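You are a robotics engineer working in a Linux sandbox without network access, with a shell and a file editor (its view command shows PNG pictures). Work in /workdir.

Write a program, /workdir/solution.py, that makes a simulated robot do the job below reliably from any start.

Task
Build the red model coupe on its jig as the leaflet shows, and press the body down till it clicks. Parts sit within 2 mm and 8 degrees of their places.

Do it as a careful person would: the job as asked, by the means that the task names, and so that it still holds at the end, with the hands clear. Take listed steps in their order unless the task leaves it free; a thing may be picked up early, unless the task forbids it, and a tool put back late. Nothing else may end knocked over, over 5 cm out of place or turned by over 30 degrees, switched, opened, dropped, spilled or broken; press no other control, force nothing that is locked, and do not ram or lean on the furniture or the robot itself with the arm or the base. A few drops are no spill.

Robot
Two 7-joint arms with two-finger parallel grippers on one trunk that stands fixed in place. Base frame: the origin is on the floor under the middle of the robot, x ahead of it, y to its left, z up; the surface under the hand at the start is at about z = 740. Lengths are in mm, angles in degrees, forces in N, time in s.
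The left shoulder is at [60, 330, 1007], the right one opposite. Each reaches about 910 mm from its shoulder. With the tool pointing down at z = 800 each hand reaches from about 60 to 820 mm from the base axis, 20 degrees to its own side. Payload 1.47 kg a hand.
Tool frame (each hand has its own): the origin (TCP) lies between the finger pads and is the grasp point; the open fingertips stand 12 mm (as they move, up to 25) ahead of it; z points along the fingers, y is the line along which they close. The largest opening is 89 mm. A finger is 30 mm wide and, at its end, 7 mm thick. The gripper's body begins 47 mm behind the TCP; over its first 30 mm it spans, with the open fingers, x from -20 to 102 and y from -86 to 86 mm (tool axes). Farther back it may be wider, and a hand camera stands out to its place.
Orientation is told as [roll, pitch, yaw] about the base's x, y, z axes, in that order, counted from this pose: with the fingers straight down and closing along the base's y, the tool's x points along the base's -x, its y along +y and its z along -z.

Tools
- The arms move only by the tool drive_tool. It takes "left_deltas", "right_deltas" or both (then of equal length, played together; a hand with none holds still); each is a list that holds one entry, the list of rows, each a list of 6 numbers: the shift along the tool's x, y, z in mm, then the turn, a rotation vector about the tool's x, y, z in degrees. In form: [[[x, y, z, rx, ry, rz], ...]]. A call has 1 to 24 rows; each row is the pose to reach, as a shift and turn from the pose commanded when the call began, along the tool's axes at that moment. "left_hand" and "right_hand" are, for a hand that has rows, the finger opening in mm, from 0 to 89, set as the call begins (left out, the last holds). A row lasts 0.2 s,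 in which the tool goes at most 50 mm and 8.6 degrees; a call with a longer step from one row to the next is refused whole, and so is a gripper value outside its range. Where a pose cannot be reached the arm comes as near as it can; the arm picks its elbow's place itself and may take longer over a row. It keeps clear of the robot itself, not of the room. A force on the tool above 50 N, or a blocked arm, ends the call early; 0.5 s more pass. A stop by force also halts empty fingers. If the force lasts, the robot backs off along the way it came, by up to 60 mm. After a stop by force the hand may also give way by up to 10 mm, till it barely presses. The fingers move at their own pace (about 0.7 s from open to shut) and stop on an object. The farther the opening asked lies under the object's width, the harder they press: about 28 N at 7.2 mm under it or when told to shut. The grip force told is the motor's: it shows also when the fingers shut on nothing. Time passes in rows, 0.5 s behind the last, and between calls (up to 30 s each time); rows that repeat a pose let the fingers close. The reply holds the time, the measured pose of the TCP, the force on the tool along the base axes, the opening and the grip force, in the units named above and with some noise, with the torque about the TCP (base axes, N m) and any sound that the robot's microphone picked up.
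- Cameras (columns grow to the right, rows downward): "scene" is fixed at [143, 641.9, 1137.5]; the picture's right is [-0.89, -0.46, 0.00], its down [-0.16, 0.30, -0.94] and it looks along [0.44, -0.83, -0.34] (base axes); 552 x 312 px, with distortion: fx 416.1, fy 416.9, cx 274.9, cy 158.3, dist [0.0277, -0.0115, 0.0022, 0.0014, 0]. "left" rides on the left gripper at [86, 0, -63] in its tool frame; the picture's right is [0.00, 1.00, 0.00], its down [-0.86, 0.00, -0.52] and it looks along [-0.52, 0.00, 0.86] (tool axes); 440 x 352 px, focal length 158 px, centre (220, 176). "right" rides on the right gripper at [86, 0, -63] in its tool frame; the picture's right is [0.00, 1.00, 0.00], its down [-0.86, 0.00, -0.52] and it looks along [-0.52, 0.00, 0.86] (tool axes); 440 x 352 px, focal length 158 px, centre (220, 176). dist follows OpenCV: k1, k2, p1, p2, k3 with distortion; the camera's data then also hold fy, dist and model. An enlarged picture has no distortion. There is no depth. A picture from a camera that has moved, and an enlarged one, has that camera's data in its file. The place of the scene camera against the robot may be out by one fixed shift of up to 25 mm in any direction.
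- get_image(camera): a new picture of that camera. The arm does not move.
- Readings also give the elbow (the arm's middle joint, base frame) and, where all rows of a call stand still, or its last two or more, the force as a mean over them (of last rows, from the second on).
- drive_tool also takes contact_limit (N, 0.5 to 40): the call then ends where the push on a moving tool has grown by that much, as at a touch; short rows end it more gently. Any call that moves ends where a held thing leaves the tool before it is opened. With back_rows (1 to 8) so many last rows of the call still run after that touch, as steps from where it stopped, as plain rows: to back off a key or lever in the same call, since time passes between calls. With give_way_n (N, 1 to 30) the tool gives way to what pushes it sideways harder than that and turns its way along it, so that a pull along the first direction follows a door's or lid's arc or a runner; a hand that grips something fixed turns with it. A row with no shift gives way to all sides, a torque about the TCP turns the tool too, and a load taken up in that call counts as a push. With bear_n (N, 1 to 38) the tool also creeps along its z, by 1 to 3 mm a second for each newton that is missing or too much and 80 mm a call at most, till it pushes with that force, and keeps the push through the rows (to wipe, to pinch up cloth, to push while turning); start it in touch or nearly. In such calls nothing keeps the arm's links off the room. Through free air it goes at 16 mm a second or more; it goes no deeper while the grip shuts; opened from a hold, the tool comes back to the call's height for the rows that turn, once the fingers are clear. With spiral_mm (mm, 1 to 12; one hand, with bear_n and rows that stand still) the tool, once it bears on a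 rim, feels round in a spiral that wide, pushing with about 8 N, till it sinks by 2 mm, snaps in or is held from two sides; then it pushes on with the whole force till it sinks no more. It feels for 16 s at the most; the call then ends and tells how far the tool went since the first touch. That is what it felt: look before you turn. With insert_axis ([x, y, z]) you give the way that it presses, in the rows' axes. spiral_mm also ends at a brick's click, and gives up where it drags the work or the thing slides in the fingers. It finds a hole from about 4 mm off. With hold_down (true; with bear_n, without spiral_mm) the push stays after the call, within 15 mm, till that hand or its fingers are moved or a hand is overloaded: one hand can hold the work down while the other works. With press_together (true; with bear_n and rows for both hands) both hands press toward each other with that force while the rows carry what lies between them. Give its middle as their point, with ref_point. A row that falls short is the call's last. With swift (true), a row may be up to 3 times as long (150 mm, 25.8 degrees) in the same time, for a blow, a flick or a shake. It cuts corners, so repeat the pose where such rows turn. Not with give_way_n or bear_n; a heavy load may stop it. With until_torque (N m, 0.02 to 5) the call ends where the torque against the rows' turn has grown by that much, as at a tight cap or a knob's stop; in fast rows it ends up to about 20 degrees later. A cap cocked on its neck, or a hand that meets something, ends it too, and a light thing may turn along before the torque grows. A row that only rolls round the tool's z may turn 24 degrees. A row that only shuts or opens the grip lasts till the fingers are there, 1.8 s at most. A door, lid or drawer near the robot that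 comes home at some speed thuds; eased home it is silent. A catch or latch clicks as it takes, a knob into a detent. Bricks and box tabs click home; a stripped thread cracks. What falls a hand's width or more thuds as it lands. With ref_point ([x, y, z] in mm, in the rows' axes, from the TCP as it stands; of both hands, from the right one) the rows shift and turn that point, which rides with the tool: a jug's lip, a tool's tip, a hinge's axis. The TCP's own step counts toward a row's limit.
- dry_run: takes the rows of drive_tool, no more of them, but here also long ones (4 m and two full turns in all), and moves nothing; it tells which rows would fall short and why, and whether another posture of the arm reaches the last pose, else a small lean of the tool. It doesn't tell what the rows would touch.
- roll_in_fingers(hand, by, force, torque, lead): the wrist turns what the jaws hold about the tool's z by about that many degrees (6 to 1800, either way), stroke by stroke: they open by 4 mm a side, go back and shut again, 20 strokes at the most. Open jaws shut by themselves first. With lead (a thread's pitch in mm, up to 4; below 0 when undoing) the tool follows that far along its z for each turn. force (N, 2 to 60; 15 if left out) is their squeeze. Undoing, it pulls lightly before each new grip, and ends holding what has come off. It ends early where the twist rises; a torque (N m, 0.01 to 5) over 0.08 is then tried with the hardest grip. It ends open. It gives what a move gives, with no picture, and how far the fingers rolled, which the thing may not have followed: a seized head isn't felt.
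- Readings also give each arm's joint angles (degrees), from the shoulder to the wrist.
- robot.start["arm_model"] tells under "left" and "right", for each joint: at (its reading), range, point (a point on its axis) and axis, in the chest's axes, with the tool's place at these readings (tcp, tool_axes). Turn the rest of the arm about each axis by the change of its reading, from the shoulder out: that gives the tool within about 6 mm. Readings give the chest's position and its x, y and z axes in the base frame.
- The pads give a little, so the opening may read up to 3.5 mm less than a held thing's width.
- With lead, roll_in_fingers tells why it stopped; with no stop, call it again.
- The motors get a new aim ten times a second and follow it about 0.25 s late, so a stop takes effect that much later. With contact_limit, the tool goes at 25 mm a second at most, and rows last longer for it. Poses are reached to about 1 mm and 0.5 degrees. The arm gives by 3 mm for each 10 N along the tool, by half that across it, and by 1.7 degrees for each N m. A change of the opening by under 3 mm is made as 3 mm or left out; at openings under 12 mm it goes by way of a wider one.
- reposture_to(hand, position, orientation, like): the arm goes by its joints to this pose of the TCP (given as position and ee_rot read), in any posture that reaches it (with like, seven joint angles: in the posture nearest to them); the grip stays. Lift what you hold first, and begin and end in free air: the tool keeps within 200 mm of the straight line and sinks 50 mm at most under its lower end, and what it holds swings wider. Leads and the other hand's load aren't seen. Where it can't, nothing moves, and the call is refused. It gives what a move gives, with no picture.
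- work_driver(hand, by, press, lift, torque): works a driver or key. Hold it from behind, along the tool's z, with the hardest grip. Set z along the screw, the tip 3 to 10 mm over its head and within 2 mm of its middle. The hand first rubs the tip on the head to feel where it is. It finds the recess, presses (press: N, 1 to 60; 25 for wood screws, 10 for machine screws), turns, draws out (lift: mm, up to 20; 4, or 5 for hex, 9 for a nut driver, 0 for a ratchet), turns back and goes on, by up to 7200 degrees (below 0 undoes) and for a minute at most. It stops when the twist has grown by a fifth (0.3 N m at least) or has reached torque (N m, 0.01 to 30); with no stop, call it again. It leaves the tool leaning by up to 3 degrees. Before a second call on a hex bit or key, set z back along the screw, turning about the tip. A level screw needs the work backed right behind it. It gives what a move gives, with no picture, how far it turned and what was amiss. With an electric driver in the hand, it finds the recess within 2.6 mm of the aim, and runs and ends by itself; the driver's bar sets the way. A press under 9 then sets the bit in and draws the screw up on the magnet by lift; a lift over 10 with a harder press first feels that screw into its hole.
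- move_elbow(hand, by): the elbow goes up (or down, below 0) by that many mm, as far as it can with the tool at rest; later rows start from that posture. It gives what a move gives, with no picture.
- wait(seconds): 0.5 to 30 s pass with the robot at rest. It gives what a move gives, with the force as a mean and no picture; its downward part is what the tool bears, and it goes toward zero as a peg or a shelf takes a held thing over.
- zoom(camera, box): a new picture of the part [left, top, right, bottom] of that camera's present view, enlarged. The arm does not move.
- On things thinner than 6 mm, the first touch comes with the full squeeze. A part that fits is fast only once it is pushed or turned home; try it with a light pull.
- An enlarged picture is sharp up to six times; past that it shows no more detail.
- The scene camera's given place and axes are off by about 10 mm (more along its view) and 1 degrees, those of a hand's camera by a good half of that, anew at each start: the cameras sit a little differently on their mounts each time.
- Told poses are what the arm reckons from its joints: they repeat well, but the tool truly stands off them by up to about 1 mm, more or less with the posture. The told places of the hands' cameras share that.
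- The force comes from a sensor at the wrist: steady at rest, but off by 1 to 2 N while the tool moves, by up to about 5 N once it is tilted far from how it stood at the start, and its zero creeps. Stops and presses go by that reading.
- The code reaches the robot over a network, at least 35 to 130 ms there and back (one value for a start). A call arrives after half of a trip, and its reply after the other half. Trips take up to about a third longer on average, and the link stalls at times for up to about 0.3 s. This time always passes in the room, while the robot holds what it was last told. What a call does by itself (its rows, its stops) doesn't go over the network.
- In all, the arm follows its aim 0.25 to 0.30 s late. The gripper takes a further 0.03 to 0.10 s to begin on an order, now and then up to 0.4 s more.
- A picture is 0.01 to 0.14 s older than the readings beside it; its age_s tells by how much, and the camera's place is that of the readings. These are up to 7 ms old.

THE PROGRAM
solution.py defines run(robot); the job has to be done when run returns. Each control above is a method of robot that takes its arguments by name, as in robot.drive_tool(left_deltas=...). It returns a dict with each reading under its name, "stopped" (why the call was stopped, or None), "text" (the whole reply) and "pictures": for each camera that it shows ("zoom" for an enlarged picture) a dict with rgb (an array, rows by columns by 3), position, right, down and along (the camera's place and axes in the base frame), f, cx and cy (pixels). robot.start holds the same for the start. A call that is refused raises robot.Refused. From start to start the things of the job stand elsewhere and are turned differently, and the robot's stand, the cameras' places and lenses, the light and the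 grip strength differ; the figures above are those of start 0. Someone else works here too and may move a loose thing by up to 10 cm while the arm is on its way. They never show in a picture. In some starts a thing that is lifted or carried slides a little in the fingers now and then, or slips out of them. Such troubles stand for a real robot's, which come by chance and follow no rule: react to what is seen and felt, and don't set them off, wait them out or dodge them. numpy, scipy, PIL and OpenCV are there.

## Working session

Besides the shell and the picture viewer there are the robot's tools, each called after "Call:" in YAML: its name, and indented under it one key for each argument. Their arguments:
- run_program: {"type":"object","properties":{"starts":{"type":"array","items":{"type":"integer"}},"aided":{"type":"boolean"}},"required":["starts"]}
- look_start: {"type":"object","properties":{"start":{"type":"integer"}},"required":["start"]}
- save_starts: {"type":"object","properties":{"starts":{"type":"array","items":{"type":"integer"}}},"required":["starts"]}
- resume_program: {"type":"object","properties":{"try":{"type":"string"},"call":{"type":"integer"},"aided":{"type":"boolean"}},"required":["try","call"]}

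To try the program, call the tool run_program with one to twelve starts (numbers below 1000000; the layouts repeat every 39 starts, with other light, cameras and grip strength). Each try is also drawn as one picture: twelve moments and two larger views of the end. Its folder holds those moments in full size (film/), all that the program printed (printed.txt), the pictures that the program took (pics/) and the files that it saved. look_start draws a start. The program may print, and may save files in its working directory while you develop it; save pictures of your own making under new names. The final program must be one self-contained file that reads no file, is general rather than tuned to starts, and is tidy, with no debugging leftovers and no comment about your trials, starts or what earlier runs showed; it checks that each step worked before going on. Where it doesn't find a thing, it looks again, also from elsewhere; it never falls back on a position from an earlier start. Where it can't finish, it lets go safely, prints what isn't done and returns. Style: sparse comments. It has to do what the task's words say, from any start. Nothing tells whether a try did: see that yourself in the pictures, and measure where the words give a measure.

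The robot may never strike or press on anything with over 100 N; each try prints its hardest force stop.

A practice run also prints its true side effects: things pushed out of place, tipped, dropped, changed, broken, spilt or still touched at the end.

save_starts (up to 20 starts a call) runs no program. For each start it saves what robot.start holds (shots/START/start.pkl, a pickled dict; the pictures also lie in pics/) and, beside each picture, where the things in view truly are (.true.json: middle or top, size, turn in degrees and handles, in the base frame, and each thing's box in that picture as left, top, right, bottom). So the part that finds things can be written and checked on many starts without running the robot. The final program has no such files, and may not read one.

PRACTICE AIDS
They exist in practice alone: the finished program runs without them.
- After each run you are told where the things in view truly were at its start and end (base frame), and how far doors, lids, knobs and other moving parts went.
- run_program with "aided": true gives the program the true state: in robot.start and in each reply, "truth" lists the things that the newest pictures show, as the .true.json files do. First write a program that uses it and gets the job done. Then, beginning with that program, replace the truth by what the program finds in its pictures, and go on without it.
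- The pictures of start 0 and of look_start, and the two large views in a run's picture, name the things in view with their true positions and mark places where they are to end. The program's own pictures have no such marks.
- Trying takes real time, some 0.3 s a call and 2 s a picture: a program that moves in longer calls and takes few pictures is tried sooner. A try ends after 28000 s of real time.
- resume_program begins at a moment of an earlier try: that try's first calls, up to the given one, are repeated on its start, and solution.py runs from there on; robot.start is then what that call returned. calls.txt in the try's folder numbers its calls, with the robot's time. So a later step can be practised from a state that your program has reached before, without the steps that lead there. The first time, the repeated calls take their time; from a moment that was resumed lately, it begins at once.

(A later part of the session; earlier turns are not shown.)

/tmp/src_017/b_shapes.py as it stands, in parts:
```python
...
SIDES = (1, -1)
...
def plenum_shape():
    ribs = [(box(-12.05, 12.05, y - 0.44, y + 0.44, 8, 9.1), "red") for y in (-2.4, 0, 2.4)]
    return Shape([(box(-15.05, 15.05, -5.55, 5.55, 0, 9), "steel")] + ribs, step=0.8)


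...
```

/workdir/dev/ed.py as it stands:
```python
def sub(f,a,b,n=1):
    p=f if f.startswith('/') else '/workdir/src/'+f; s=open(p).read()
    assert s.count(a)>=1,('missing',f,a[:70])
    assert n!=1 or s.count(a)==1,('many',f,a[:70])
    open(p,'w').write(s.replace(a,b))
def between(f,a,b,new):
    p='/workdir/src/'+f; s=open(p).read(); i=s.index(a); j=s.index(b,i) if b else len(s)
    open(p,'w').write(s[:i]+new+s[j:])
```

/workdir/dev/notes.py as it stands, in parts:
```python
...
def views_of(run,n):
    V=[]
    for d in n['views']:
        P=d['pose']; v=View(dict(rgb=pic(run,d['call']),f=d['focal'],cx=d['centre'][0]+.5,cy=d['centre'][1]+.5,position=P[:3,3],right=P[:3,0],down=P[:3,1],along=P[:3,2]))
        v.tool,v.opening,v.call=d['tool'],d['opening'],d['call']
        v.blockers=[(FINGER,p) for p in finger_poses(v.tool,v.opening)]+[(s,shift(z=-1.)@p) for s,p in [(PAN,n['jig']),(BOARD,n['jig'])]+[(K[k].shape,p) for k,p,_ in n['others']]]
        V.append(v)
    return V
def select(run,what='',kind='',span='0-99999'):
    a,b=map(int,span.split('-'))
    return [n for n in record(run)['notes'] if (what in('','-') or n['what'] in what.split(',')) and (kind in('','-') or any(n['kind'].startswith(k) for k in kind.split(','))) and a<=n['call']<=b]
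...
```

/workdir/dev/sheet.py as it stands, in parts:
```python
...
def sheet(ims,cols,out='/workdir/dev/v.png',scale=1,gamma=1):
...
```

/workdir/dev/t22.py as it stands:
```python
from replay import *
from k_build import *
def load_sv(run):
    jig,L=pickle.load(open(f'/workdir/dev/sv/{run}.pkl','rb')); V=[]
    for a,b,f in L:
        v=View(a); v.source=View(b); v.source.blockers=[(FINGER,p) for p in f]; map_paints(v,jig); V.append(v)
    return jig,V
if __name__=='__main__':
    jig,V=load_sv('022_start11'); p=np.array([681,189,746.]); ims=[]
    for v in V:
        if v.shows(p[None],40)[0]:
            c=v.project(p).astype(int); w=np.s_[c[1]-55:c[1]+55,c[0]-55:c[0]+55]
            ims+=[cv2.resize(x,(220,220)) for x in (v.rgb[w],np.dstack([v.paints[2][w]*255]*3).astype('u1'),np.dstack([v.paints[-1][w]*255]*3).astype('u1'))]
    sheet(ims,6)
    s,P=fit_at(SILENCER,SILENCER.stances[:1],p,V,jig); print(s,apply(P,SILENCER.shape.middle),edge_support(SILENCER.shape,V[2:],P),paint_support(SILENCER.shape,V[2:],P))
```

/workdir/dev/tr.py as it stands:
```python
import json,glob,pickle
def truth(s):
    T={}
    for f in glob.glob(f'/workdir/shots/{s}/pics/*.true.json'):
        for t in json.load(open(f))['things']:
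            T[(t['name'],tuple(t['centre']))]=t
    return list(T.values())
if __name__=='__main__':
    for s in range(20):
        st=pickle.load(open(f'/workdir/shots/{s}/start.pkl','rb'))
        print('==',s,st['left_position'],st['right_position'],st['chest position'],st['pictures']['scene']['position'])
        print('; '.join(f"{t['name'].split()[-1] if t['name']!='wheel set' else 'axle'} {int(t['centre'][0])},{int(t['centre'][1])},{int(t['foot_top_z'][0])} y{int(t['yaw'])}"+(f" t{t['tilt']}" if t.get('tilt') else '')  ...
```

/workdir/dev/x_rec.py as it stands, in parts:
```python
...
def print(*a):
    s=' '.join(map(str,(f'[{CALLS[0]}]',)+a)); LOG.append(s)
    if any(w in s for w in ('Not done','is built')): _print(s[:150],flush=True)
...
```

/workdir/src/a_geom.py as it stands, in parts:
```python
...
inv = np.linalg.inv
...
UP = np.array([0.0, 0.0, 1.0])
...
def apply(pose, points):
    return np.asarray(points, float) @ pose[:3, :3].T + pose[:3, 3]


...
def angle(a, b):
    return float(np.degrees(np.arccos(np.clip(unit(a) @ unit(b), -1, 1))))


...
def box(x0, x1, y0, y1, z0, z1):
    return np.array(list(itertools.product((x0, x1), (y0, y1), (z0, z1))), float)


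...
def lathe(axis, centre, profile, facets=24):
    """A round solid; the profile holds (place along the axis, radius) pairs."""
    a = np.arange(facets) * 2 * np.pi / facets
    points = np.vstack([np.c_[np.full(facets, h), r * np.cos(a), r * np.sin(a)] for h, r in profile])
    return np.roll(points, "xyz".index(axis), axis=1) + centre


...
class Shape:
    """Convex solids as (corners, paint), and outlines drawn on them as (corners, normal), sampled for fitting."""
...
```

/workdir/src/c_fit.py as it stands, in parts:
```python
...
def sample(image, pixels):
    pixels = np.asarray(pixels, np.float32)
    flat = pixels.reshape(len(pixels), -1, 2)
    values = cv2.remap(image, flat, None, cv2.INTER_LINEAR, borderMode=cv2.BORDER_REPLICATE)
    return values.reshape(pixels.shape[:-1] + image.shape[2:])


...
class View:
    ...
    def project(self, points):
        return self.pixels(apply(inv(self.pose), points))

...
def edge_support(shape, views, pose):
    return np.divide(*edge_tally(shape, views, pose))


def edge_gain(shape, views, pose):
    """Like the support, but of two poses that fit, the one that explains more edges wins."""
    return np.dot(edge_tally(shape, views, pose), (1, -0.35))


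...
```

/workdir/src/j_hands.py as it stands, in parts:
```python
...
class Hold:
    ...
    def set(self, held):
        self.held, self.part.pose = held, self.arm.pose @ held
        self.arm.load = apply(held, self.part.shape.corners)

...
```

View /workdir/dev/v.png

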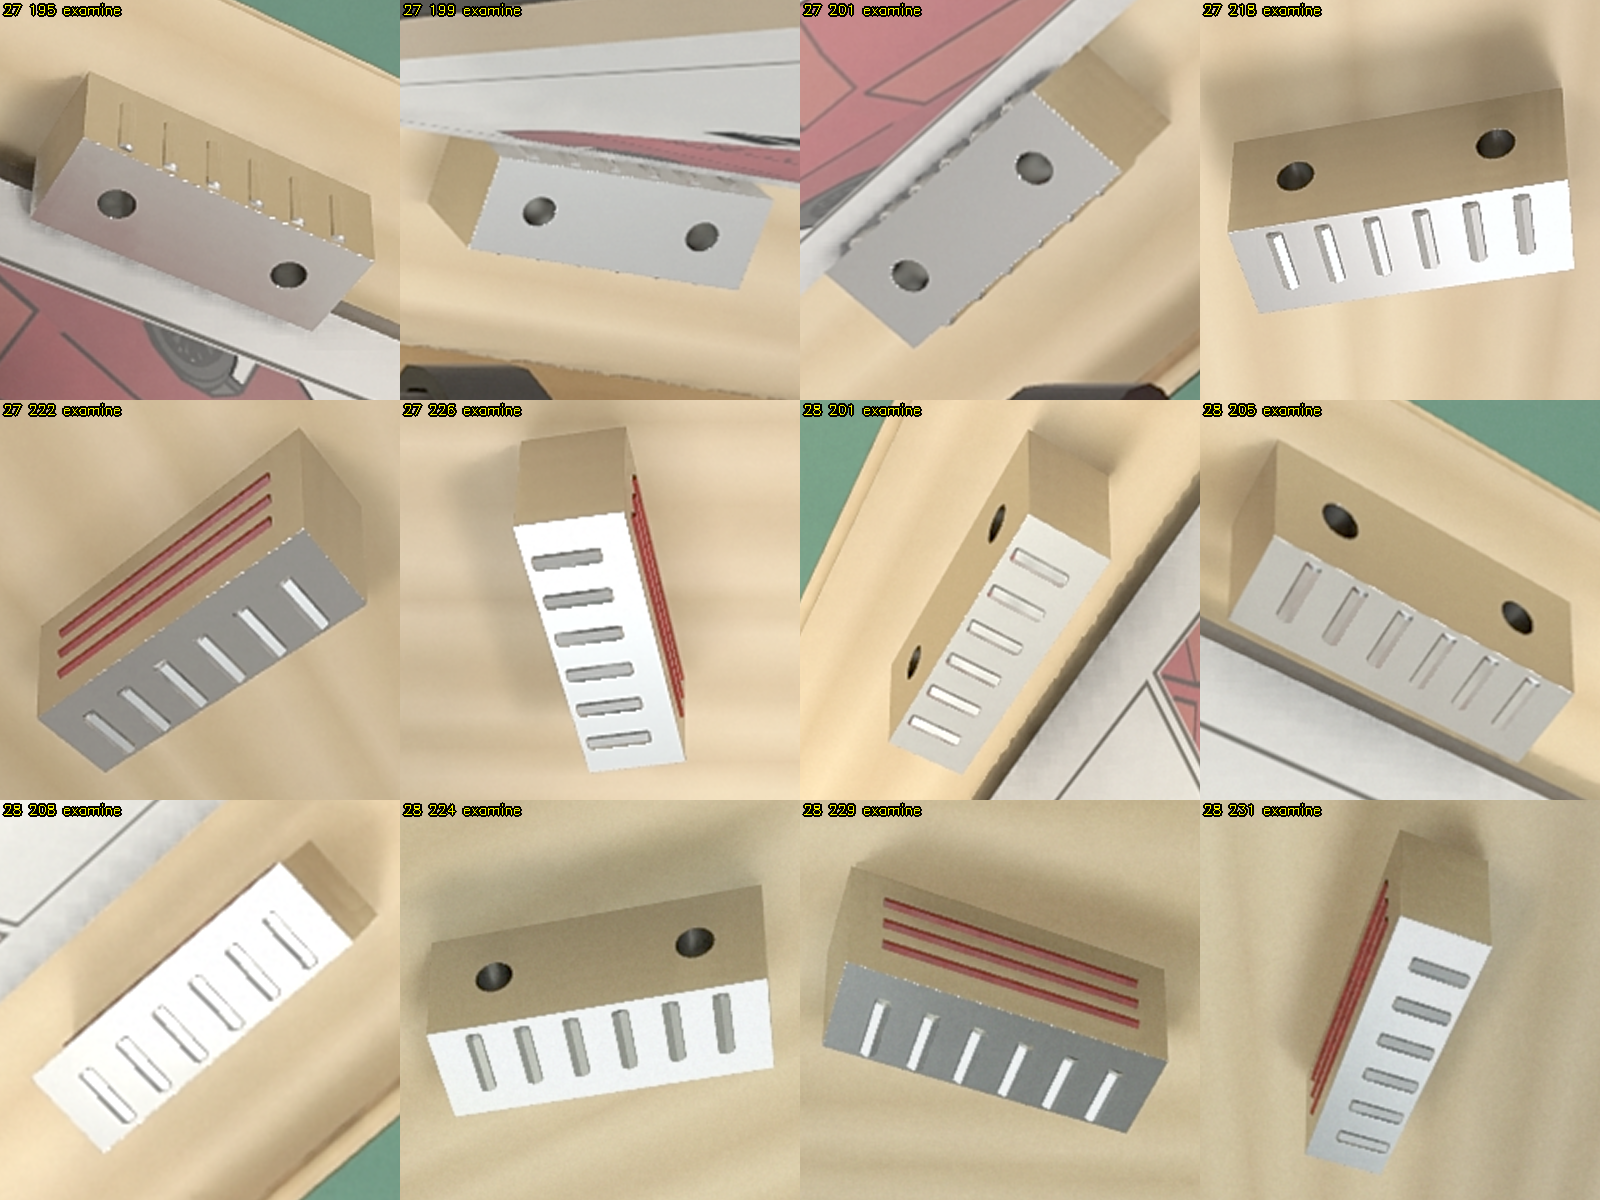

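```bash
cd /workdir/dev && cat > t38.py <<'E'
from notes import *
ims=[]
def rect(v,pose,o,a,b,na,nb):
    A,B=np.meshgrid(np.arange(-na,na,.04),np.arange(-nb,nb,.04))
    P=np.array(o)+A[...,None]*np.array(a)+B[...,None]*np.array(b)
    im=np.ascontiguousarray(sample(v.rgb,v.project(apply(pose,P))))
    for k in range(-na,na+1): cv2.line(im,(int((k+na)*25),0),(int((k+na)*25),12 if k%5 else 400),(0,0,255),1)
    for k in range(-nb,nb+1): cv2.line(im,(0,int((k+nb)*25)),(12 if k%5 else 900,int((k+nb)*25)),(0,0,255),1)
    return im
for run,calls in (('031_start27',(195,199,218,226)),('031_start28',(224,231))):
    for n in select(run,'examine','plenum','190-240'):
        for v in views_of(run,n):
            if v.call in calls:
                e=apply(inv(n['pose']),v.eye)
                if v.call in(195,199): ims.append(rect(v,n['pose'],(0,0,0),(1,0,0),(0,1,0),16,7))
                else: ims.append(rect(v,n['pose'],(0,5.55*np.sign(e[1]),5),(1,0,0),(0,0,-1),16,7))
sheet(ims,2)
E
python3 t38.py; sed -n 95,181p ../src/a_geom.py
```

```text
class Shape:
    """Convex solids as (corners, paint), and outlines drawn on them as (corners, normal), sampled for fitting."""

    def __init__(self, solids, outlines=(), step=1.2):
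        self.solids = [np.asarray(corners, float) for corners, _ in solids]
        self.corners = np.vstack(self.solids + [corners for corners, _ in outlines])
        low, high = self.corners.min(0), self.corners.max(0)
        self.middle = (low + high) / 2
        self.radius = norm(self.corners - self.middle, axis=1).max()
        hulls = [ConvexHull(corners) for corners in self.solids]
        planes = [np.unique(hull.equations.round(5), axis=0) for hull in hulls]
        self.planes = np.vstack(planes).astype(np.float32)
        self.first_plane = np.cumsum([0] + [len(p) for p in planes[:-1]])
        paints = [paint for _, paint in solids]
        self._sample_edges(hulls, paints, outlines, step)
        self._sample_skin(hulls, paints, 1.5 * step)
        self.cloud = np.vstack([self.points[self.sharp], self.skin[::2], self.points[~self.sharp][::3]])

    def _sample_edges(self, hulls, paints, outlines, step):
        edges, base = [], 0
        for hull, paint in zip(hulls, paints):
            normals = hull.equations[:, :3]
            for i, k in itertools.product(range(len(normals)), range(3)):
                j = hull.neighbors[i, k]
                if paint and i < j and normals[i] @ normals[j] < 0.99999:
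                    a, b = np.delete(hull.simplices[i], k) + base
                    edges.append((a, b, normals[i], normals[j], normals[i] @ normals[j] < 0.6))
            base += len(hull.points)
        for corners, normal in outlines:
            n, normal = len(corners), unit(np.array(normal, float))
            edges += [(base + i, base + (i + 1) % n, normal, normal, True) for i in range(n if n > 2 else 1)]
            base += n
        a, b, left, right, sharp = (np.array(column) for column in zip(*edges))
        length = norm(self.corners[b] - self.corners[a], axis=1)
        counts = np.floor(length / step + 0.5).astype(int)
        edge = np.repeat(np.arange(len(counts)), counts)
        share = np.concatenate([(np.arange(n) + 0.5) / n for n in counts])[:, None]
        points = self.corners[a[edge]] * (1 - share) + self.corners[b[edge]] * share
        probes = (left + right, left - right / 2, right - left / 2)
        bare = np.all([self.distance(points + 0.12 * probe[edge]) > 0.02 for probe in probes], axis=0)
        drawn = a[edge] >= sum(map(len, self.solids))
        bare |= drawn
        edge = edge[bare]
        self.ends, self.share = (a[edge], b[edge]), share[bare]  #DEV
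        self.points = points[bare]
        self.lifted = self.points + 1.5 * left[edge] * drawn[bare, None]
        self.tangents = unit(self.corners[b[edge]] - self.corners[a[edge]])
        self.left, self.right, self.sharp = left[edge], right[edge], sharp[edge]

    def _sample_skin(self, hulls, paints, step):
        triangles = np.vstack([hull.points[hull.simplices] for hull in hulls])
        normals = np.vstack([hull.equations[:, :3] for hull in hulls])
        paint = np.concatenate([[list(PAINTS).index(p or "any")] * len(hull.simplices) for hull, p in zip(hulls, paints)])
        area = np.cumsum(norm(np.cross(triangles[:, 1] - triangles[:, 0], triangles[:, 2] - triangles[:, 0]), axis=1)) / 2
        face = np.searchsorted(area, np.arange(0, area[-1], step ** 2))
        rng = np.random.default_rng(0)
        face = rng.permutation(face)
        points = np.einsum("nk,nkd->nd", rng.dirichlet([1, 1, 1], len(face)), triangles[face])
        bare = self.distance(points + 0.05 * normals[face]) > 0.02
        self.skin, self.normals, self.paint = points[bare], normals[face][bare], paint[face][bare]

    def distance(self, points):
        """How far the points lie outside, at least; below zero inside."""
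        heights = np.asarray(points, np.float32) @ self.planes[:, :3].T + self.planes[:, 3]
        return np.maximum.reduceat(heights, self.first_plane, axis=1).min(1)

    def hides(self, points, eye, margin=-0.03):
        """Which of the points have this shape between them and the eye."""
        near = np.asarray(points, np.float32) @ self.planes[:, :3].T + self.planes[:, 3] - margin
        far = (self.planes[:, :3] @ eye + self.planes[:, 3] - margin).astype(np.float32)
        cut = near / np.where(near == far, 1e-9, near - far)
        enters = np.maximum.reduceat(np.where(near > 0, np.where(far > 0, 2, cut), 0), self.first_plane, axis=1)
        leaves = np.minimum.reduceat(np.where((near <= 0) & (far > 0), cut, 1), self.first_plane, axis=1)
        return (enters < leaves).any(1)

    def edges_seen(self, eye, most=400):
        sight = unit(eye - self.points)
        a, b = (sight * self.left).sum(1), (sight * self.right).sum(1)
        seen = np.flatnonzero(np.where(self.sharp, np.maximum(a, b) > 0.12, a * b < 0))
        if len(seen) > most:
            seen = seen[np.linspace(0, len(seen) - 1, most).astype(int)]
        return seen[~self.hides(self.lifted[seen], eye)]

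    def skin_seen(self, eye, most=200):
        facing = (unit(eye - self.skin) * self.normals).sum(1)
        seen = np.flatnonzero(facing > 0.15 + 0.8 * (np.arange(len(facing)) % 8) / 8)[:most]
        return seen[~self.hides(self.skin[seen], eye)]
```

View /workdir/dev/v.png

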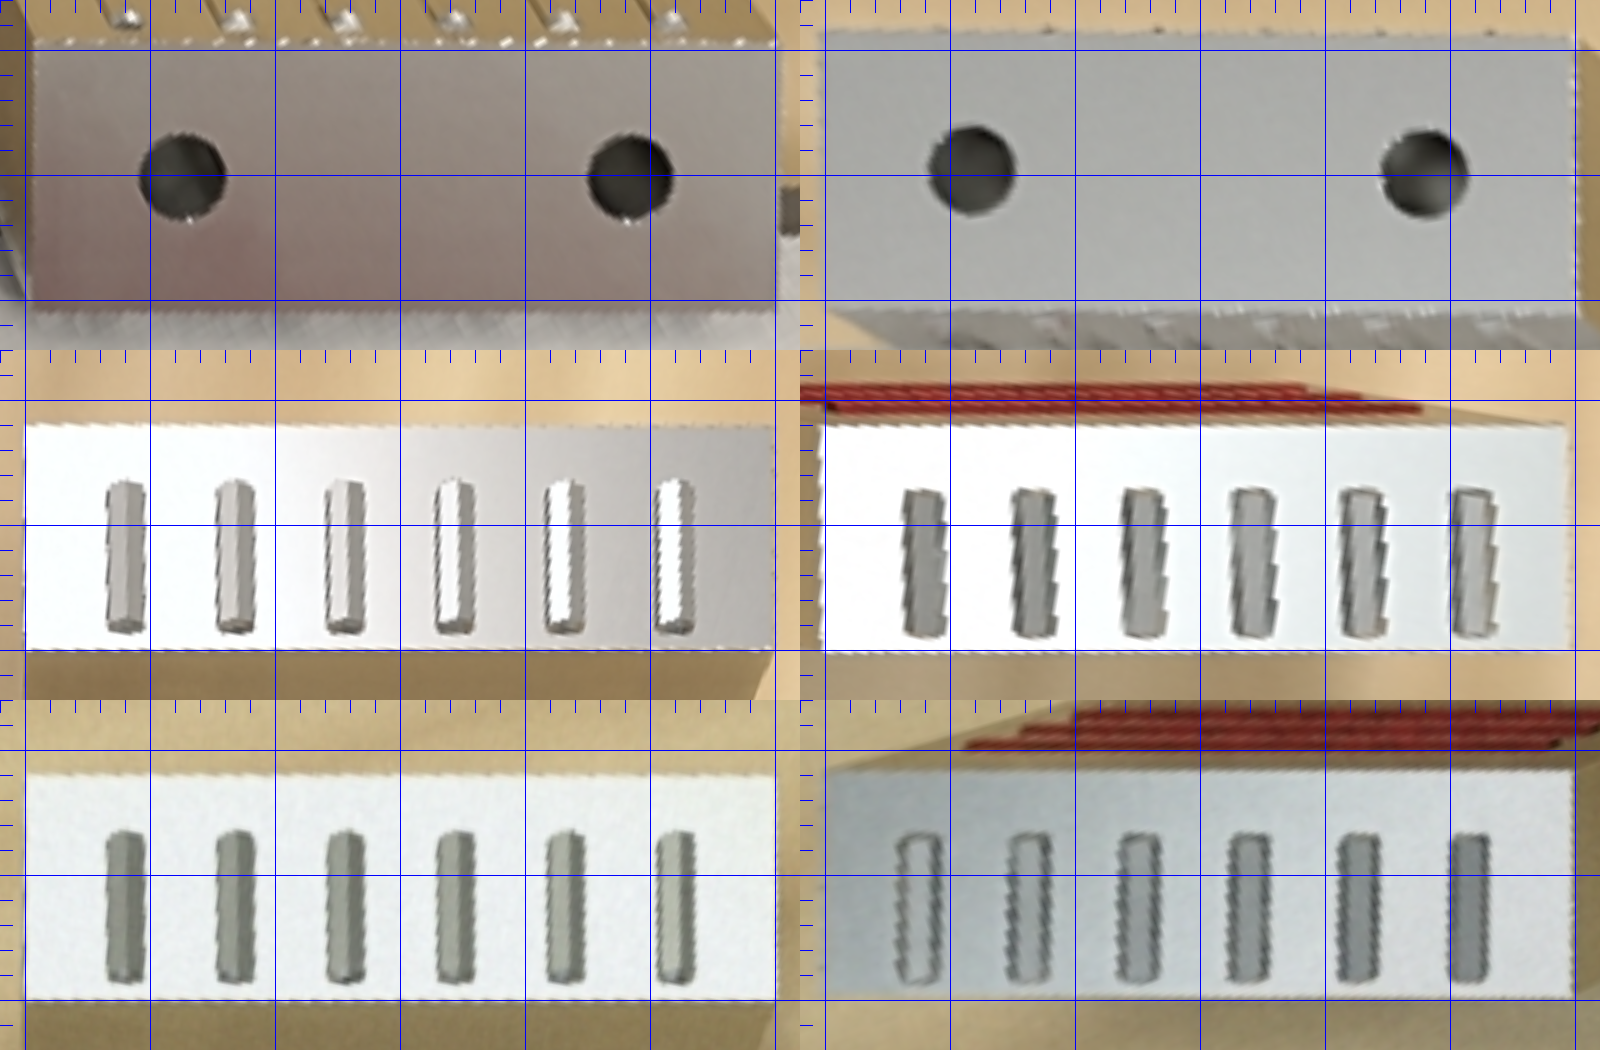

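```bash
cd /workdir/dev && cat > t39.py <<'E'
from notes import *
import os
ribs = [(box(-12.05, 12.05, y - 0.44, y + 0.44, 8, 9.1), "red") for y in (-2.4, 0, 2.4)]
body=[(box(-15.05, 15.05, -5.55, 5.55, 0, 9), "steel")]+ribs
holes=[(lathe("z",(9*s,0,0),[(0,1.75)],14),-UP) for s in SIDES]
fl=[([(x+e,5.56*s,0.6),(x+e,5.56*s,6.6)],(0,s,0)) for s in SIDES for x in np.arange(-11,12,4.4) for e in (-.8,.8)]
S=[Shape(body,step=.8),Shape(body,holes,step=.8),Shape(body,holes+fl,step=.8)]
R={}
for run in sorted(os.listdir('../runs')):
    if run[:3] in('029','030','031'):
        seen=set()
        for n in select(run,'examine','plenum'):
            V=views_of(run,n); a=round(angle(n['pose'][:3,2],UP)/90)
            key=tuple((n['pose'][:3,3]/5).round())
            if key in seen: continue
            seen.add(key)
            R.setdefault(a,[]).append([edge_gain(s,V,n['pose']) for s in S]+[100*edge_support(s,V,n['pose']) for s in S])
for a,r in R.items():
    r=np.array(r); print(a,len(r)); 
    if a: print(r.round())
    else: print(np.percentile(r[r[:,0]>60],[0,10,50,100],axis=0).round())
E
python3 t39.py
```

```text
1 19
[[  64.   78.  138.   50.   52.   54.]
 [ 230.  238.  318.   72.   73.   70.]
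 [  73.   87.  152.   52.   54.   55.]
 [ 202.  211.  263.   68.   68.   64.]
 [ 153.  170.  219.   65.   66.   61.]
 [ 190.  199.  228.   66.   66.   60.]
 [-108. -117. -205.    5.    5.    3.]
 [ 275.  289.  355.   70.   71.   68.]
 [  78.   81.  107.   51.   51.   48.]
 [ 132.  131.  159.   55.   54.   51.]
 [-101. -108. -206.    5.    5.    3.]
 [  -5.   -5.  -72.   34.   34.   26.]
 [ 217.  231.  323.   70.   71.   71.]
 [ 186.  206.  263.   70.   72.   66.]
 [ 211.  225.  287.   66.   67.   65.]
 [  94.  109.  145.   56.   58.   54.]
 [ 162.  180.  248.   66.   68.   65.]
 [ 257.  270.  360.   74.   74.   72.]
 [ -62.  -69. -163.   17.   16.    9.]]
0 39
[[279. 279. 272.  64.  64.  60.]
 [312. 312. 306.  68.  68.  62.]
 [376. 376. 373.  75.  75.  70.]
 [448. 448. 460.  82.  82.  78.]]
2 1
[[ 73. 101.  81.  52.  55.  47.]]
```

```bash
cd /workdir/dev && cat t24.py; ls sv | wc -l; cat ../src/g_find.py
```

```text
from t22 import *
import tr
for run in sys.argv[1:]:
    jig,V=load_sv(run); st=int(run.split('start')[1])
    lf=find_leaflet(V,jig); account_for(V,PAN,jig); account_for(V,LEAFLET,lf)
    import time; t0=time.process_time(); F=find_parts([s.kind for s in STEPS[dict(b025_start41=1,b025_start42=2).get(run,0):]],V,jig,[]); print(round(time.process_time()-t0),end="s "); T=tr.truth(st%39)
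    o=[]
    for k,p in F:
        m=apply(p,k.shape.middle); t=min(T,key=lambda t:norm(m[:2]-t['centre'][:2])); d=norm(m[:2]-t['centre'][:2])
        o.append(f"{k.name[:4]} {find_parts.scores[id(p)][0]:.2f}"+('' if d<6 and k.name.split()[0] in t['name'] else f" !{m.round()} {t['name']} {d:.0f}")+('' if k.upright(p) else ' fallen'))
    print(run,len(F),'; '.join(o))
15
from f_kit import *  #DEV

# ---------------------------------------------------------------- finding the parts in overviews


def ramp(value, zero, one):
    return np.clip((value - zero) / (one - zero), 0, 1).astype(np.float32)


def unlike(traits, usual, spreads):
    return np.sqrt(sum(((traits[..., i] - usual[..., i]) / spread) ** 2 for i, spread in enumerate(spreads)))


def true_up(view, jig):
    """Turns the camera a trifle, so that the mat and the pan show where they are."""
    def layout(step):
        return [(shape, view, view.pose @ inv(view.pose @ turn(*step)) @ jig) for shape in (MAT, PAN)]
    view.pose = view.pose @ turn(*adjust(layout, [0.1] * 3, (3.5, 2.5, 1.5, 1.1)))


def map_paints(view, jig):
    """Marks, paint by paint, what stands out from the mat and the table."""
    on_board = view.silhouette(BOARD.solids[:1], jig)
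    inner = cv2.erode(view.silhouette(MAT.solids, jig).astype(np.uint8), disc(7)) > 0
    view.credit = np.where(view.silhouette(BOARD.solids[:1], jig, 3) & ~inner, 0.35, 1).astype(np.float32)
    mat = on_board & greenish(view.plain)
    traits = cv2.transform(view.plain, np.array([[1, -1, 0], [0, 1, -1], [1 / 3] * 3]))
    bare, usual = (mat, MAT_TRAITS) if mat.mean() > 0.05 else (~on_board, WOOD_TRAITS)
    traits += np.float32(usual) - np.median(traits[bare][::11], axis=0)
    small, table = traits[::6, ::6], ~on_board[::6, ::6]
    wood = np.median(small[table], axis=0) if table.any() else np.zeros(3)
    for spread in ((0.05, 0.08, 0.4), (0.04, 0.07, 0.15)):
        weight = (table * np.exp(-unlike(small, wood, spread) ** 2) + 1e-5)[..., None] * np.ones(3)
        wood = cv2.GaussianBlur(small * weight, (0, 0), 6) / cv2.GaussianBlur(weight, (0, 0), 6)
    odd_wood = ramp(unlike(traits, cv2.resize(np.float32(wood), view.size), (0.1, 0.16, 0.25)), 0.6, 1.2)
    odd_mat = ramp(unlike(traits, np.float32(MAT_TRAITS), (0.2, 0.25, 0.8)), 0.7, 1.2)
    odd = np.where(inner, odd_mat, np.minimum(odd_mat, odd_wood))
    odd = cv2.morphologyEx(cv2.morphologyEx(odd, cv2.MORPH_CLOSE, disc(3)), cv2.MORPH_OPEN, disc(7))
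    view.paints = np.array([to_bytes(odd * math.prod(ramp(np.minimum(traits[..., i] - low, high - traits[..., i]), -0.1, 0)
                                                     for i, (low, high) in enumerate(ranges))) for ranges in PAINTS.values()])
    view.paints[:, view.silhouette(BOARD.solids[1:], jig, 2)] = 0
    for finger, pose in view.source.blockers:
        view.paints[:, view.silhouette(finger.solids[:5], pose, 12)] = 0


def account_for(views, shape, pose):
    """Keeps a known thing from being taken for another."""
    for view in views:
        view.paints[:, view.silhouette(shape.solids, pose, 3)] = 0
        view.blockers.append((shape, pose))


def discount(view, shape, pose, paint):
    """Lets a known thing's own edges and paint count for less, so that what lies on it stands out."""
    index = shape.edges_seen(apply(inv(pose), view.eye), len(shape.points))
    for pixel in view.project(apply(pose, shape.points[index])).round().astype(int).tolist():
        cv2.circle(view.credit, pixel, 1, 0.4, -1)
    own = view.silhouette(shape.solids, pose, 2)
    view.paints[paint, own] = view.paints[paint, own] * (1 - 0.7 * view.paints[paint, own].sum() / max(255 * own.sum(), 1))
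    view.blockers.append((shape, shift(z=-1.0) @ pose))


def find_leaflet(views, jig):
    foot = jig @ shift(0, BOARD_BOUNDS[1, 1] + 40, TABLE_Z)
    guesses = [foot @ shift(x, y) @ turn(z=90 + yaw) for x in range(-120, 121, 40) for y in (-20, 20) for yaw in np.arange(-8, 8, 0.7)]
    fits = [refine(LEAFLET_FOOT, views, pose, (5, 3, 2), (10, 10, 0.01, 0.01, 0.01, 2))
            for pose in search(LEAFLET_FOOT, views, guesses, lattice(20, 2), 1.6, 6)]
    return max(fits, key=lambda pose: edge_support(LEAFLET_FOOT, views, pose) * paint_support(LEAFLET_FOOT, views, pose))


def likely_spots(kind, views, jig, apart):
    """Where the overviews show most of the kind's paint and little else around it, best first and so many radii apart."""
    grid = apply(jig, np.dstack(np.meshgrid(np.arange(-620, 620, 2.0), np.arange(-420, 360, 2.0), MAT_Z + kind.shape.middle[2])))
    total = count = 0
    for view in views:
        pixels = view.project(grid)
        inside = ((pixels > 0) & (pixels < view.size - 1)).all(2)
        total, count = total + np.array([sample(view.paints[i], pixels) for i in (kind.paint, -1)]) / 255 * inside, count + inside
    painted, taken = total / np.maximum(count, 1)
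    radius = kind.shape.radius
    area = cv2.GaussianBlur(cv2.filter2D(4 * painted, -1, disc(int(radius) + 1).astype(float)), (0, 0), radius / 8)
    area *= (area > 0.15 * radius ** 2) / (1 + (cv2.GaussianBlur(taken, (0, 0), radius * 0.7) / 0.25) ** 3)
    while area.any():
        spot = grid.reshape(-1, 3)[area.argmax()]
        area[norm(grid - spot, axis=2) < apart * radius] = 0
        yield spot


def attitudes(kind, stances):
    """The stances at every yaw that makes a difference."""
    found = []
    for stance, yaw in itertools.product(stances, np.arange(0, 360, min(12, 260 / kind.shape.radius))):
        attitude = turn(z=yaw) @ stance
        if not found or np.einsum("sij,aij->sa", attitude @ kind.symmetries[1:], found).max(initial=0) < 3.982:
            found.append(attitude)
    return found


def ways_to_lie(kind, stances, spot, jig):
    """The poses that a part may have at a spot: on the mat, the table or the pan, or slanted over the board's edge."""
    local, radius = apply(inv(jig), spot), kind.shape.radius
    beyond = beyond_board(local)
    floors = ((MAT_Z, beyond.max() < 15), (TABLE_Z, beyond.max() > -10), (0, abs(local[0]) < 95 and abs(local[1]) < 38))
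    rests = [(np.eye(4), z) for z, possible in floors if possible]
    for axis in np.flatnonzero((abs(beyond - 5) < radius) & (beyond.max() < radius + 5)):
        outward = np.eye(3)[axis] * np.sign(local[axis])
        rests += [(turn(*np.cross(UP, outward) * slant), TABLE_Z) for slant in (7, 15, 25, 37, 50) if slant < 900 / radius]
    return [jig @ kind.lying(slope @ attitude, np.r_[local[:2], z]) for attitude in attitudes(kind, stances) for slope, z in rests]


def close_fits(kind, guesses, spot, views, jig):
    """The guesses, and the likeliest poses in each stance at the spot, refined on close views."""
    lying = [pose for stance in kind.stances for pose in search(kind.shape, views, ways_to_lie(kind, [stance], spot, jig), lattice(7, 0.7), 0.6, 2)]
    return [refine(kind.shape, views, pose, (2, 1.5, 1, 0.6, 0.4), most=250) for pose in guesses + lying]


def fits_on_heap(kind, spot, views, things, level):
    """Likely poses of a part that lies near the spot, at any slant, on whatever is there."""
    shape, corner, shifts = kind.shape, spot[:2] - 120, lattice(8, 1.3)
    cloud = np.vstack([apply(pose, other.cloud) for other, pose in things])
    relief = np.full((240, 240), level, np.float32)
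    np.maximum.at(relief, tuple((cloud[:, :2] - corner).clip(0, 239).astype(int).T), cloud[:, 2])
    relief = cv2.morphologyEx(relief, cv2.MORPH_CLOSE, disc(7))

    def lifts(pose):
        points = apply(pose, shape.cloud[::len(shape.cloud) // 120])
        return (relief[tuple((points[:, None, :2] + shifts[:, :2] - corner).astype(int).T)] - points[:, 2]).max(1)

    slopes = [turn(*apply(turn(z=way), [slant, 0, 0])) for slant in range(0, 50, 14) for way in np.arange(0, 360, 840 / max(slant, 1))]
    top = np.r_[spot[:2], relief[110:130, 110:130].max()]
    poses = [kind.lying(slope @ attitude, top) for attitude in attitudes(kind, kind.stances) for slope in slopes]
    steepest = copy.copy(max(views, key=lambda view: unit(view.eye - spot)[2]))
    steepest.blockers, steepest.source = [], None
    poses = search(shape, views, search(shape, [steepest], poses, shifts, 1.0, 250, lifts), lattice(2, 1, (-2, 0, 2, 4)), 0.8, 14)
    return [refine(shape, views, pose, (3, 2, 1.5, 1, 0.6), most=200) for pose in poses]


def paint_support(shape, views, pose):
    """The view that shows the paint best counts most, since a shiny part may mirror the table."""
    values = []
    for view in views:
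        index = shape.skin_seen(apply(inv(pose), view.eye))
        index = index[view.shows(apply(pose, shape.skin[index]))]
        column, row = view.project(apply(pose, shape.skin[index])).round().astype(int).T
        values.append(view.paints[shape.paint[index], row, column] * 0.7 + view.paints[-1, row, column] * 0.3)
    shares = [some.sum() / 255 / (len(some) + 2) for some in [np.concatenate(values)] + values]
    return (shares[0] + max(shares)) / 2


def likeness(kind, views, pose):
    """From 0 to 1: edges where they are due, the right paints inside the outline, and none just outside it."""
    shape = kind.shape
    rings = [view.silhouette(shape.solids, pose, 8) & ~view.silhouette(shape.solids, pose, 2) for view in views]
    spilt = np.mean([view.paints[kind.paint][ring].sum() / max(255 * ring.sum(), 1) for view, ring in zip(views, rings)])
    return edge_support(shape, views, pose) * paint_support(shape, views, pose) ** 1.5 * (1 - spilt)


def fit_at(kind, stances, spot, views, jig):
    shape = kind.shape
    views = sorted((view for view in views if view.shows(spot[None], 20)[0]), key=lambda view: norm(view.project(spot) - view.size / 2))[:2]
    if not views:
        return 0.0, shift(*spot)
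    guesses = search(shape, views, ways_to_lie(kind, stances, spot, jig), lattice(7 + 0.3 * shape.radius, 1.3), 0.9, 6)
    fits = [refine(shape, views, pose, (2.5, 2, 1.5, 1), (3, 3, 2, 6, 6, 8), 200) for pose in guesses]
    return max(((likeness(kind, views, pose) * (1 if kind.upright(pose) else 0.75), pose) for pose in fits), key=lambda fit: fit[0])


def clash(shape, pose, other, other_pose):
    near = norm(apply(pose, shape.middle) - apply(other_pose, other.middle)) < shape.radius + other.radius
    return near and (other.distance(apply(inv(other_pose) @ pose, shape.skin[:300])) < 1).mean() > 0.15


def find_parts(wanted, views, jig, ruled_out, last_seen=()):
    """(kind, pose) for as many of the wanted kinds as the views show: the plainest finds first, fallen parts last."""
    wanted, found = list(wanted), []

    def candidates(rivals, ways, apart, spare):
        """Each spot goes to the one of these kinds that fits it best."""
        fits = []
        for kind in rivals:
            spots = itertools.chain((place for other, place in last_seen if other is kind), likely_spots(kind, views, jig, apart))
            for spot in itertools.islice((spot for spot in spots if is_open(kind, spot)), wanted.count(kind) + spare):
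                if sum(other is kind and score > 0.4 for other, score, _ in fits) >= wanted.count(kind):
                    break
                if not any(score > 0.4 and norm((apply(pose, other.shape.middle) - spot)[:2]) < 9 for other, score, pose in fits):
                    fits.append(max(((other, *fit_at(other, other.stances[:ways], spot, views, jig)) for other in rivals if is_open(other, spot)),
                                    key=lambda fit: fit[1]))
        return fits

    def is_open(kind, spot):
        return kind in wanted and not any(other is kind and norm((spot - place)[:2]) < kind.shape.radius for other, place in ruled_out)

    def accept(fits, least):
        for kind, score, pose in sorted(fits, key=lambda fit: -fit[1] * fit[0].shape.radius ** 0.5):
            if score > least and kind in wanted and not any(clash(kind.shape, pose, other.shape, at) for other, at in found):
                wanted.remove(kind)
                found.append((kind, pose))
                account_for(views, kind.shape, pose)
                find_parts.scores[id(pose)] = (score, least)  #DEV

    find_parts.scores = {}  #DEV
    for apart, spare, least in ((1.1, 4, 0.27), (0.6, 9, 0.2), (1.1, 18, 0.2)):
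        for rivals in PLAINEST_FIRST:
            accept(candidates([kind for kind in rivals if kind in wanted], 1, apart, spare), least)
    accept([fit for kind in dict.fromkeys(wanted) for fit in candidates([kind], None, 1.1, 5)], 0.06)
    return found
```

```bash
cd /workdir/dev && ls sv && cat t22.py | head -30
```

```text
017_start1.pkl
017_start16.pkl
017_start17.pkl
017_start2.pkl
017_start4.pkl
017_start5.pkl
020_start7.pkl
022_start11.pkl
022_start15.pkl
022_start19.pkl
022_start6.pkl
025_start41.pkl
025_start42.pkl
b025_start41.pkl
b025_start42.pkl
from replay import *
from k_build import *
def load_sv(run):
    jig,L=pickle.load(open(f'/workdir/dev/sv/{run}.pkl','rb')); V=[]
    for a,b,f in L:
        v=View(a); v.source=View(b); v.source.blockers=[(FINGER,p) for p in f]; map_paints(v,jig); V.append(v)
    return jig,V
if __name__=='__main__':
    jig,V=load_sv('022_start11'); p=np.array([681,189,746.]); ims=[]
    for v in V:
        if v.shows(p[None],40)[0]:
            c=v.project(p).astype(int); w=np.s_[c[1]-55:c[1]+55,c[0]-55:c[0]+55]
            ims+=[cv2.resize(x,(220,220)) for x in (v.rgb[w],np.dstack([v.paints[2][w]*255]*3).astype('u1'),np.dstack([v.paints[-1][w]*255]*3).astype('u1'))]
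    sheet(ims,6)
    s,P=fit_at(SILENCER,SILENCER.stances[:1],p,V,jig); print(s,apply(P,SILENCER.shape.middle),edge_support(SILENCER.shape,V[2:],P),paint_support(SILENCER.shape,V[2:],P))
```

```bash
cd /workdir/dev && (timeout 560 python3 t24.py $(ls sv | sed 's/.pkl//') > base24.txt 2>&1 &) ; sleep 8; cat > e.py <<'E'
from ed import *
sub('b_shapes.py','''    return Shape([(box(-15.05, 15.05, -5.55, 5.55, 0, 9), "steel")] + ribs, step=0.8)''',
'''    holes = [(lathe("z", (9 * side, 0, 0), [(0, 1.75)], 14), -UP) for side in SIDES]
    flutes = [([(x + half, 5.55 * side, z) for z in (0.6, 6.6)], (0, side, 0))
              for x in np.arange(-11, 12, 4.4) for half in (-0.8, 0.8) for side in SIDES]
    return Shape([(box(-15.05, 15.05, -5.55, 5.55, 0, 9), "steel")] + ribs, holes + flutes, step=0.8)''')
E
python3 e.py; timeout 560 python3 t24.py $(ls sv | sed 's/.pkl//') > new24.txt 2>&1; sleep 5; for f in base24.txt new24.txt; do echo $f; python3 - <<E
import re
for l in open('$f'): print(' '.join(l.split()[:3]),[x.strip() for x in l.split(';') if 'plen' in x or 'sile' in x or '!' in x])
E
done
```

```text
base24.txt
37s 017_start1 13 ['plen 0.40', 'plen 0.38', 'sile 0.29']
20s 017_start16 13 ['plen 0.55', 'plen 0.44', 'sile 0.22']
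35s 017_start17 13 ['plen 0.41', 'plen 0.32 fallen', 'sile 0.25']
29s 017_start2 13 ['sile 0.71', 'plen 0.31', 'plen 0.25 fallen']
75s 017_start4 13 ['plen 0.40', 'sile 0.22', 'plen 0.25 ![770. -49. 746.] coupe body 91 fallen']
24s 017_start5 13 ['plen 0.45', 'plen 0.41', 'sile 0.30']
42s 020_start7 13 ['sile 0.63', 'plen 0.38', 'plen 0.26 fallen']
69s 022_start11 13 ['plen 0.38', 'plen 0.34', 'sile 0.25']
22s 022_start15 13 ['sile 0.43', 'plen 0.34', 'plen 0.27']
18s 022_start19 13 ['sile 0.62', 'plen 0.47', 'plen 0.34']
20s 022_start6 13 ['sile 0.66', 'plen 0.41', 'plen 0.33']
32s 025_start41 13 ['sile 0.60', 'plen 0.30', 'plen 0.23 fallen']
14s 025_start42 13 ['sile 0.68', 'plen 0.51', 'plen 0.48']
29s b025_start41 12 ['whee 0.42 ![530.  38. 758.] wheel set 71', 'sile 0.58', 'plen 0.29', 'plen 0.20 fallen']
13s b025_start42 11 ['engi 0.58 ![778. 277. 750.] engine block 59', 'sile 0.70', 'plen 0.51', 'plen 0.51']
new24.txt
```

```bash
cd /workdir/dev; cat new24.txt; L=($(ls sv | sed 's/.pkl//')); (timeout 560 python3 -u t24.py ${L[@]:0:7} > new24a.txt 2>&1 &) ; timeout 560 python3 -u t24.py ${L[@]:7} > new24b.txt 2>&1; sleep 45; cat new24a.txt new24b.txt > new24.txt; python3 - <<E
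import re
for l in open('new24.txt'): print(' '.join(l.split()[:3]),[x.strip() for x in l.split(';') if 'plen' in x or 'sile' in x or '!' in x])
E
```

```text
39s 017_start1 13 ['plen 0.38', 'plen 0.36', 'sile 0.29']
24s 017_start16 13 ['plen 0.53', 'plen 0.43', 'sile 0.22']
63s 017_start17 13 ['plen 0.41', 'plen 0.32 fallen', 'sile 0.25']
32s 017_start2 13 ['sile 0.71', 'plen 0.27', 'plen 0.22 fallen']
79s 017_start4 13 ['plen 0.37', 'sile 0.22', 'plen 0.23 ![770. -49. 745.] coupe body 91 fallen']
28s 017_start5 13 ['plen 0.42', 'plen 0.36', 'sile 0.30']
43s 020_start7 13 ['sile 0.63', 'plen 0.35', 'plen 0.23 fallen']
71s 022_start11 13 ['plen 0.38', 'plen 0.31', 'sile 0.25']
29s 022_start15 13 ['sile 0.43', 'plen 0.33', 'plen 0.27']
19s 022_start19 13 ['sile 0.62', 'plen 0.43', 'plen 0.30']
21s 022_start6 13 ['sile 0.66', 'plen 0.38', 'plen 0.30']
62s 025_start41 13 ['sile 0.60', 'plen 0.26', 'plen 0.24 fallen']
15s 025_start42 13 ['sile 0.68', 'plen 0.49', 'plen 0.44']
62s b025_start41 12 ['whee 0.42 ![530.  38. 758.] wheel set 71', 'sile 0.58', 'plen 0.26', 'plen 0.28 fallen']
13s b025_start42 11 ['engi 0.58 ![778. 277. 750.] engine block 59', 'sile 0.70', 'plen 0.51', 'plen 0.47']
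```

```bash
cd /workdir/dev && cat > e.py <<'E'
from ed import *
sub('b_shapes.py','''for z in (0.6, 6.6)], (0, side, 0))
''','''for z in (0.6, 6.6)], (0, side, -0.7))  # they hardly show from above
''')
E
python3 e.py; grep -n -A3 "flutes = " ../src/b_shapes.py; C=3 python3 notes.py 031_start29 examine plenum 96-335
```

```text
64:    flutes = [([(x + half, 5.55 * side, z) for z in (0.6, 6.6)], (0, side, -0.7))  # they hardly show from above
65-              for x in np.arange(-11, 12, 4.4) for half in (-0.8, 0.8) for side in SIDES]
66-    return Shape([(box(-15.05, 15.05, -5.55, 5.55, 0, 9), "steel")] + ribs, holes + flutes, step=0.8)
67-
9
```

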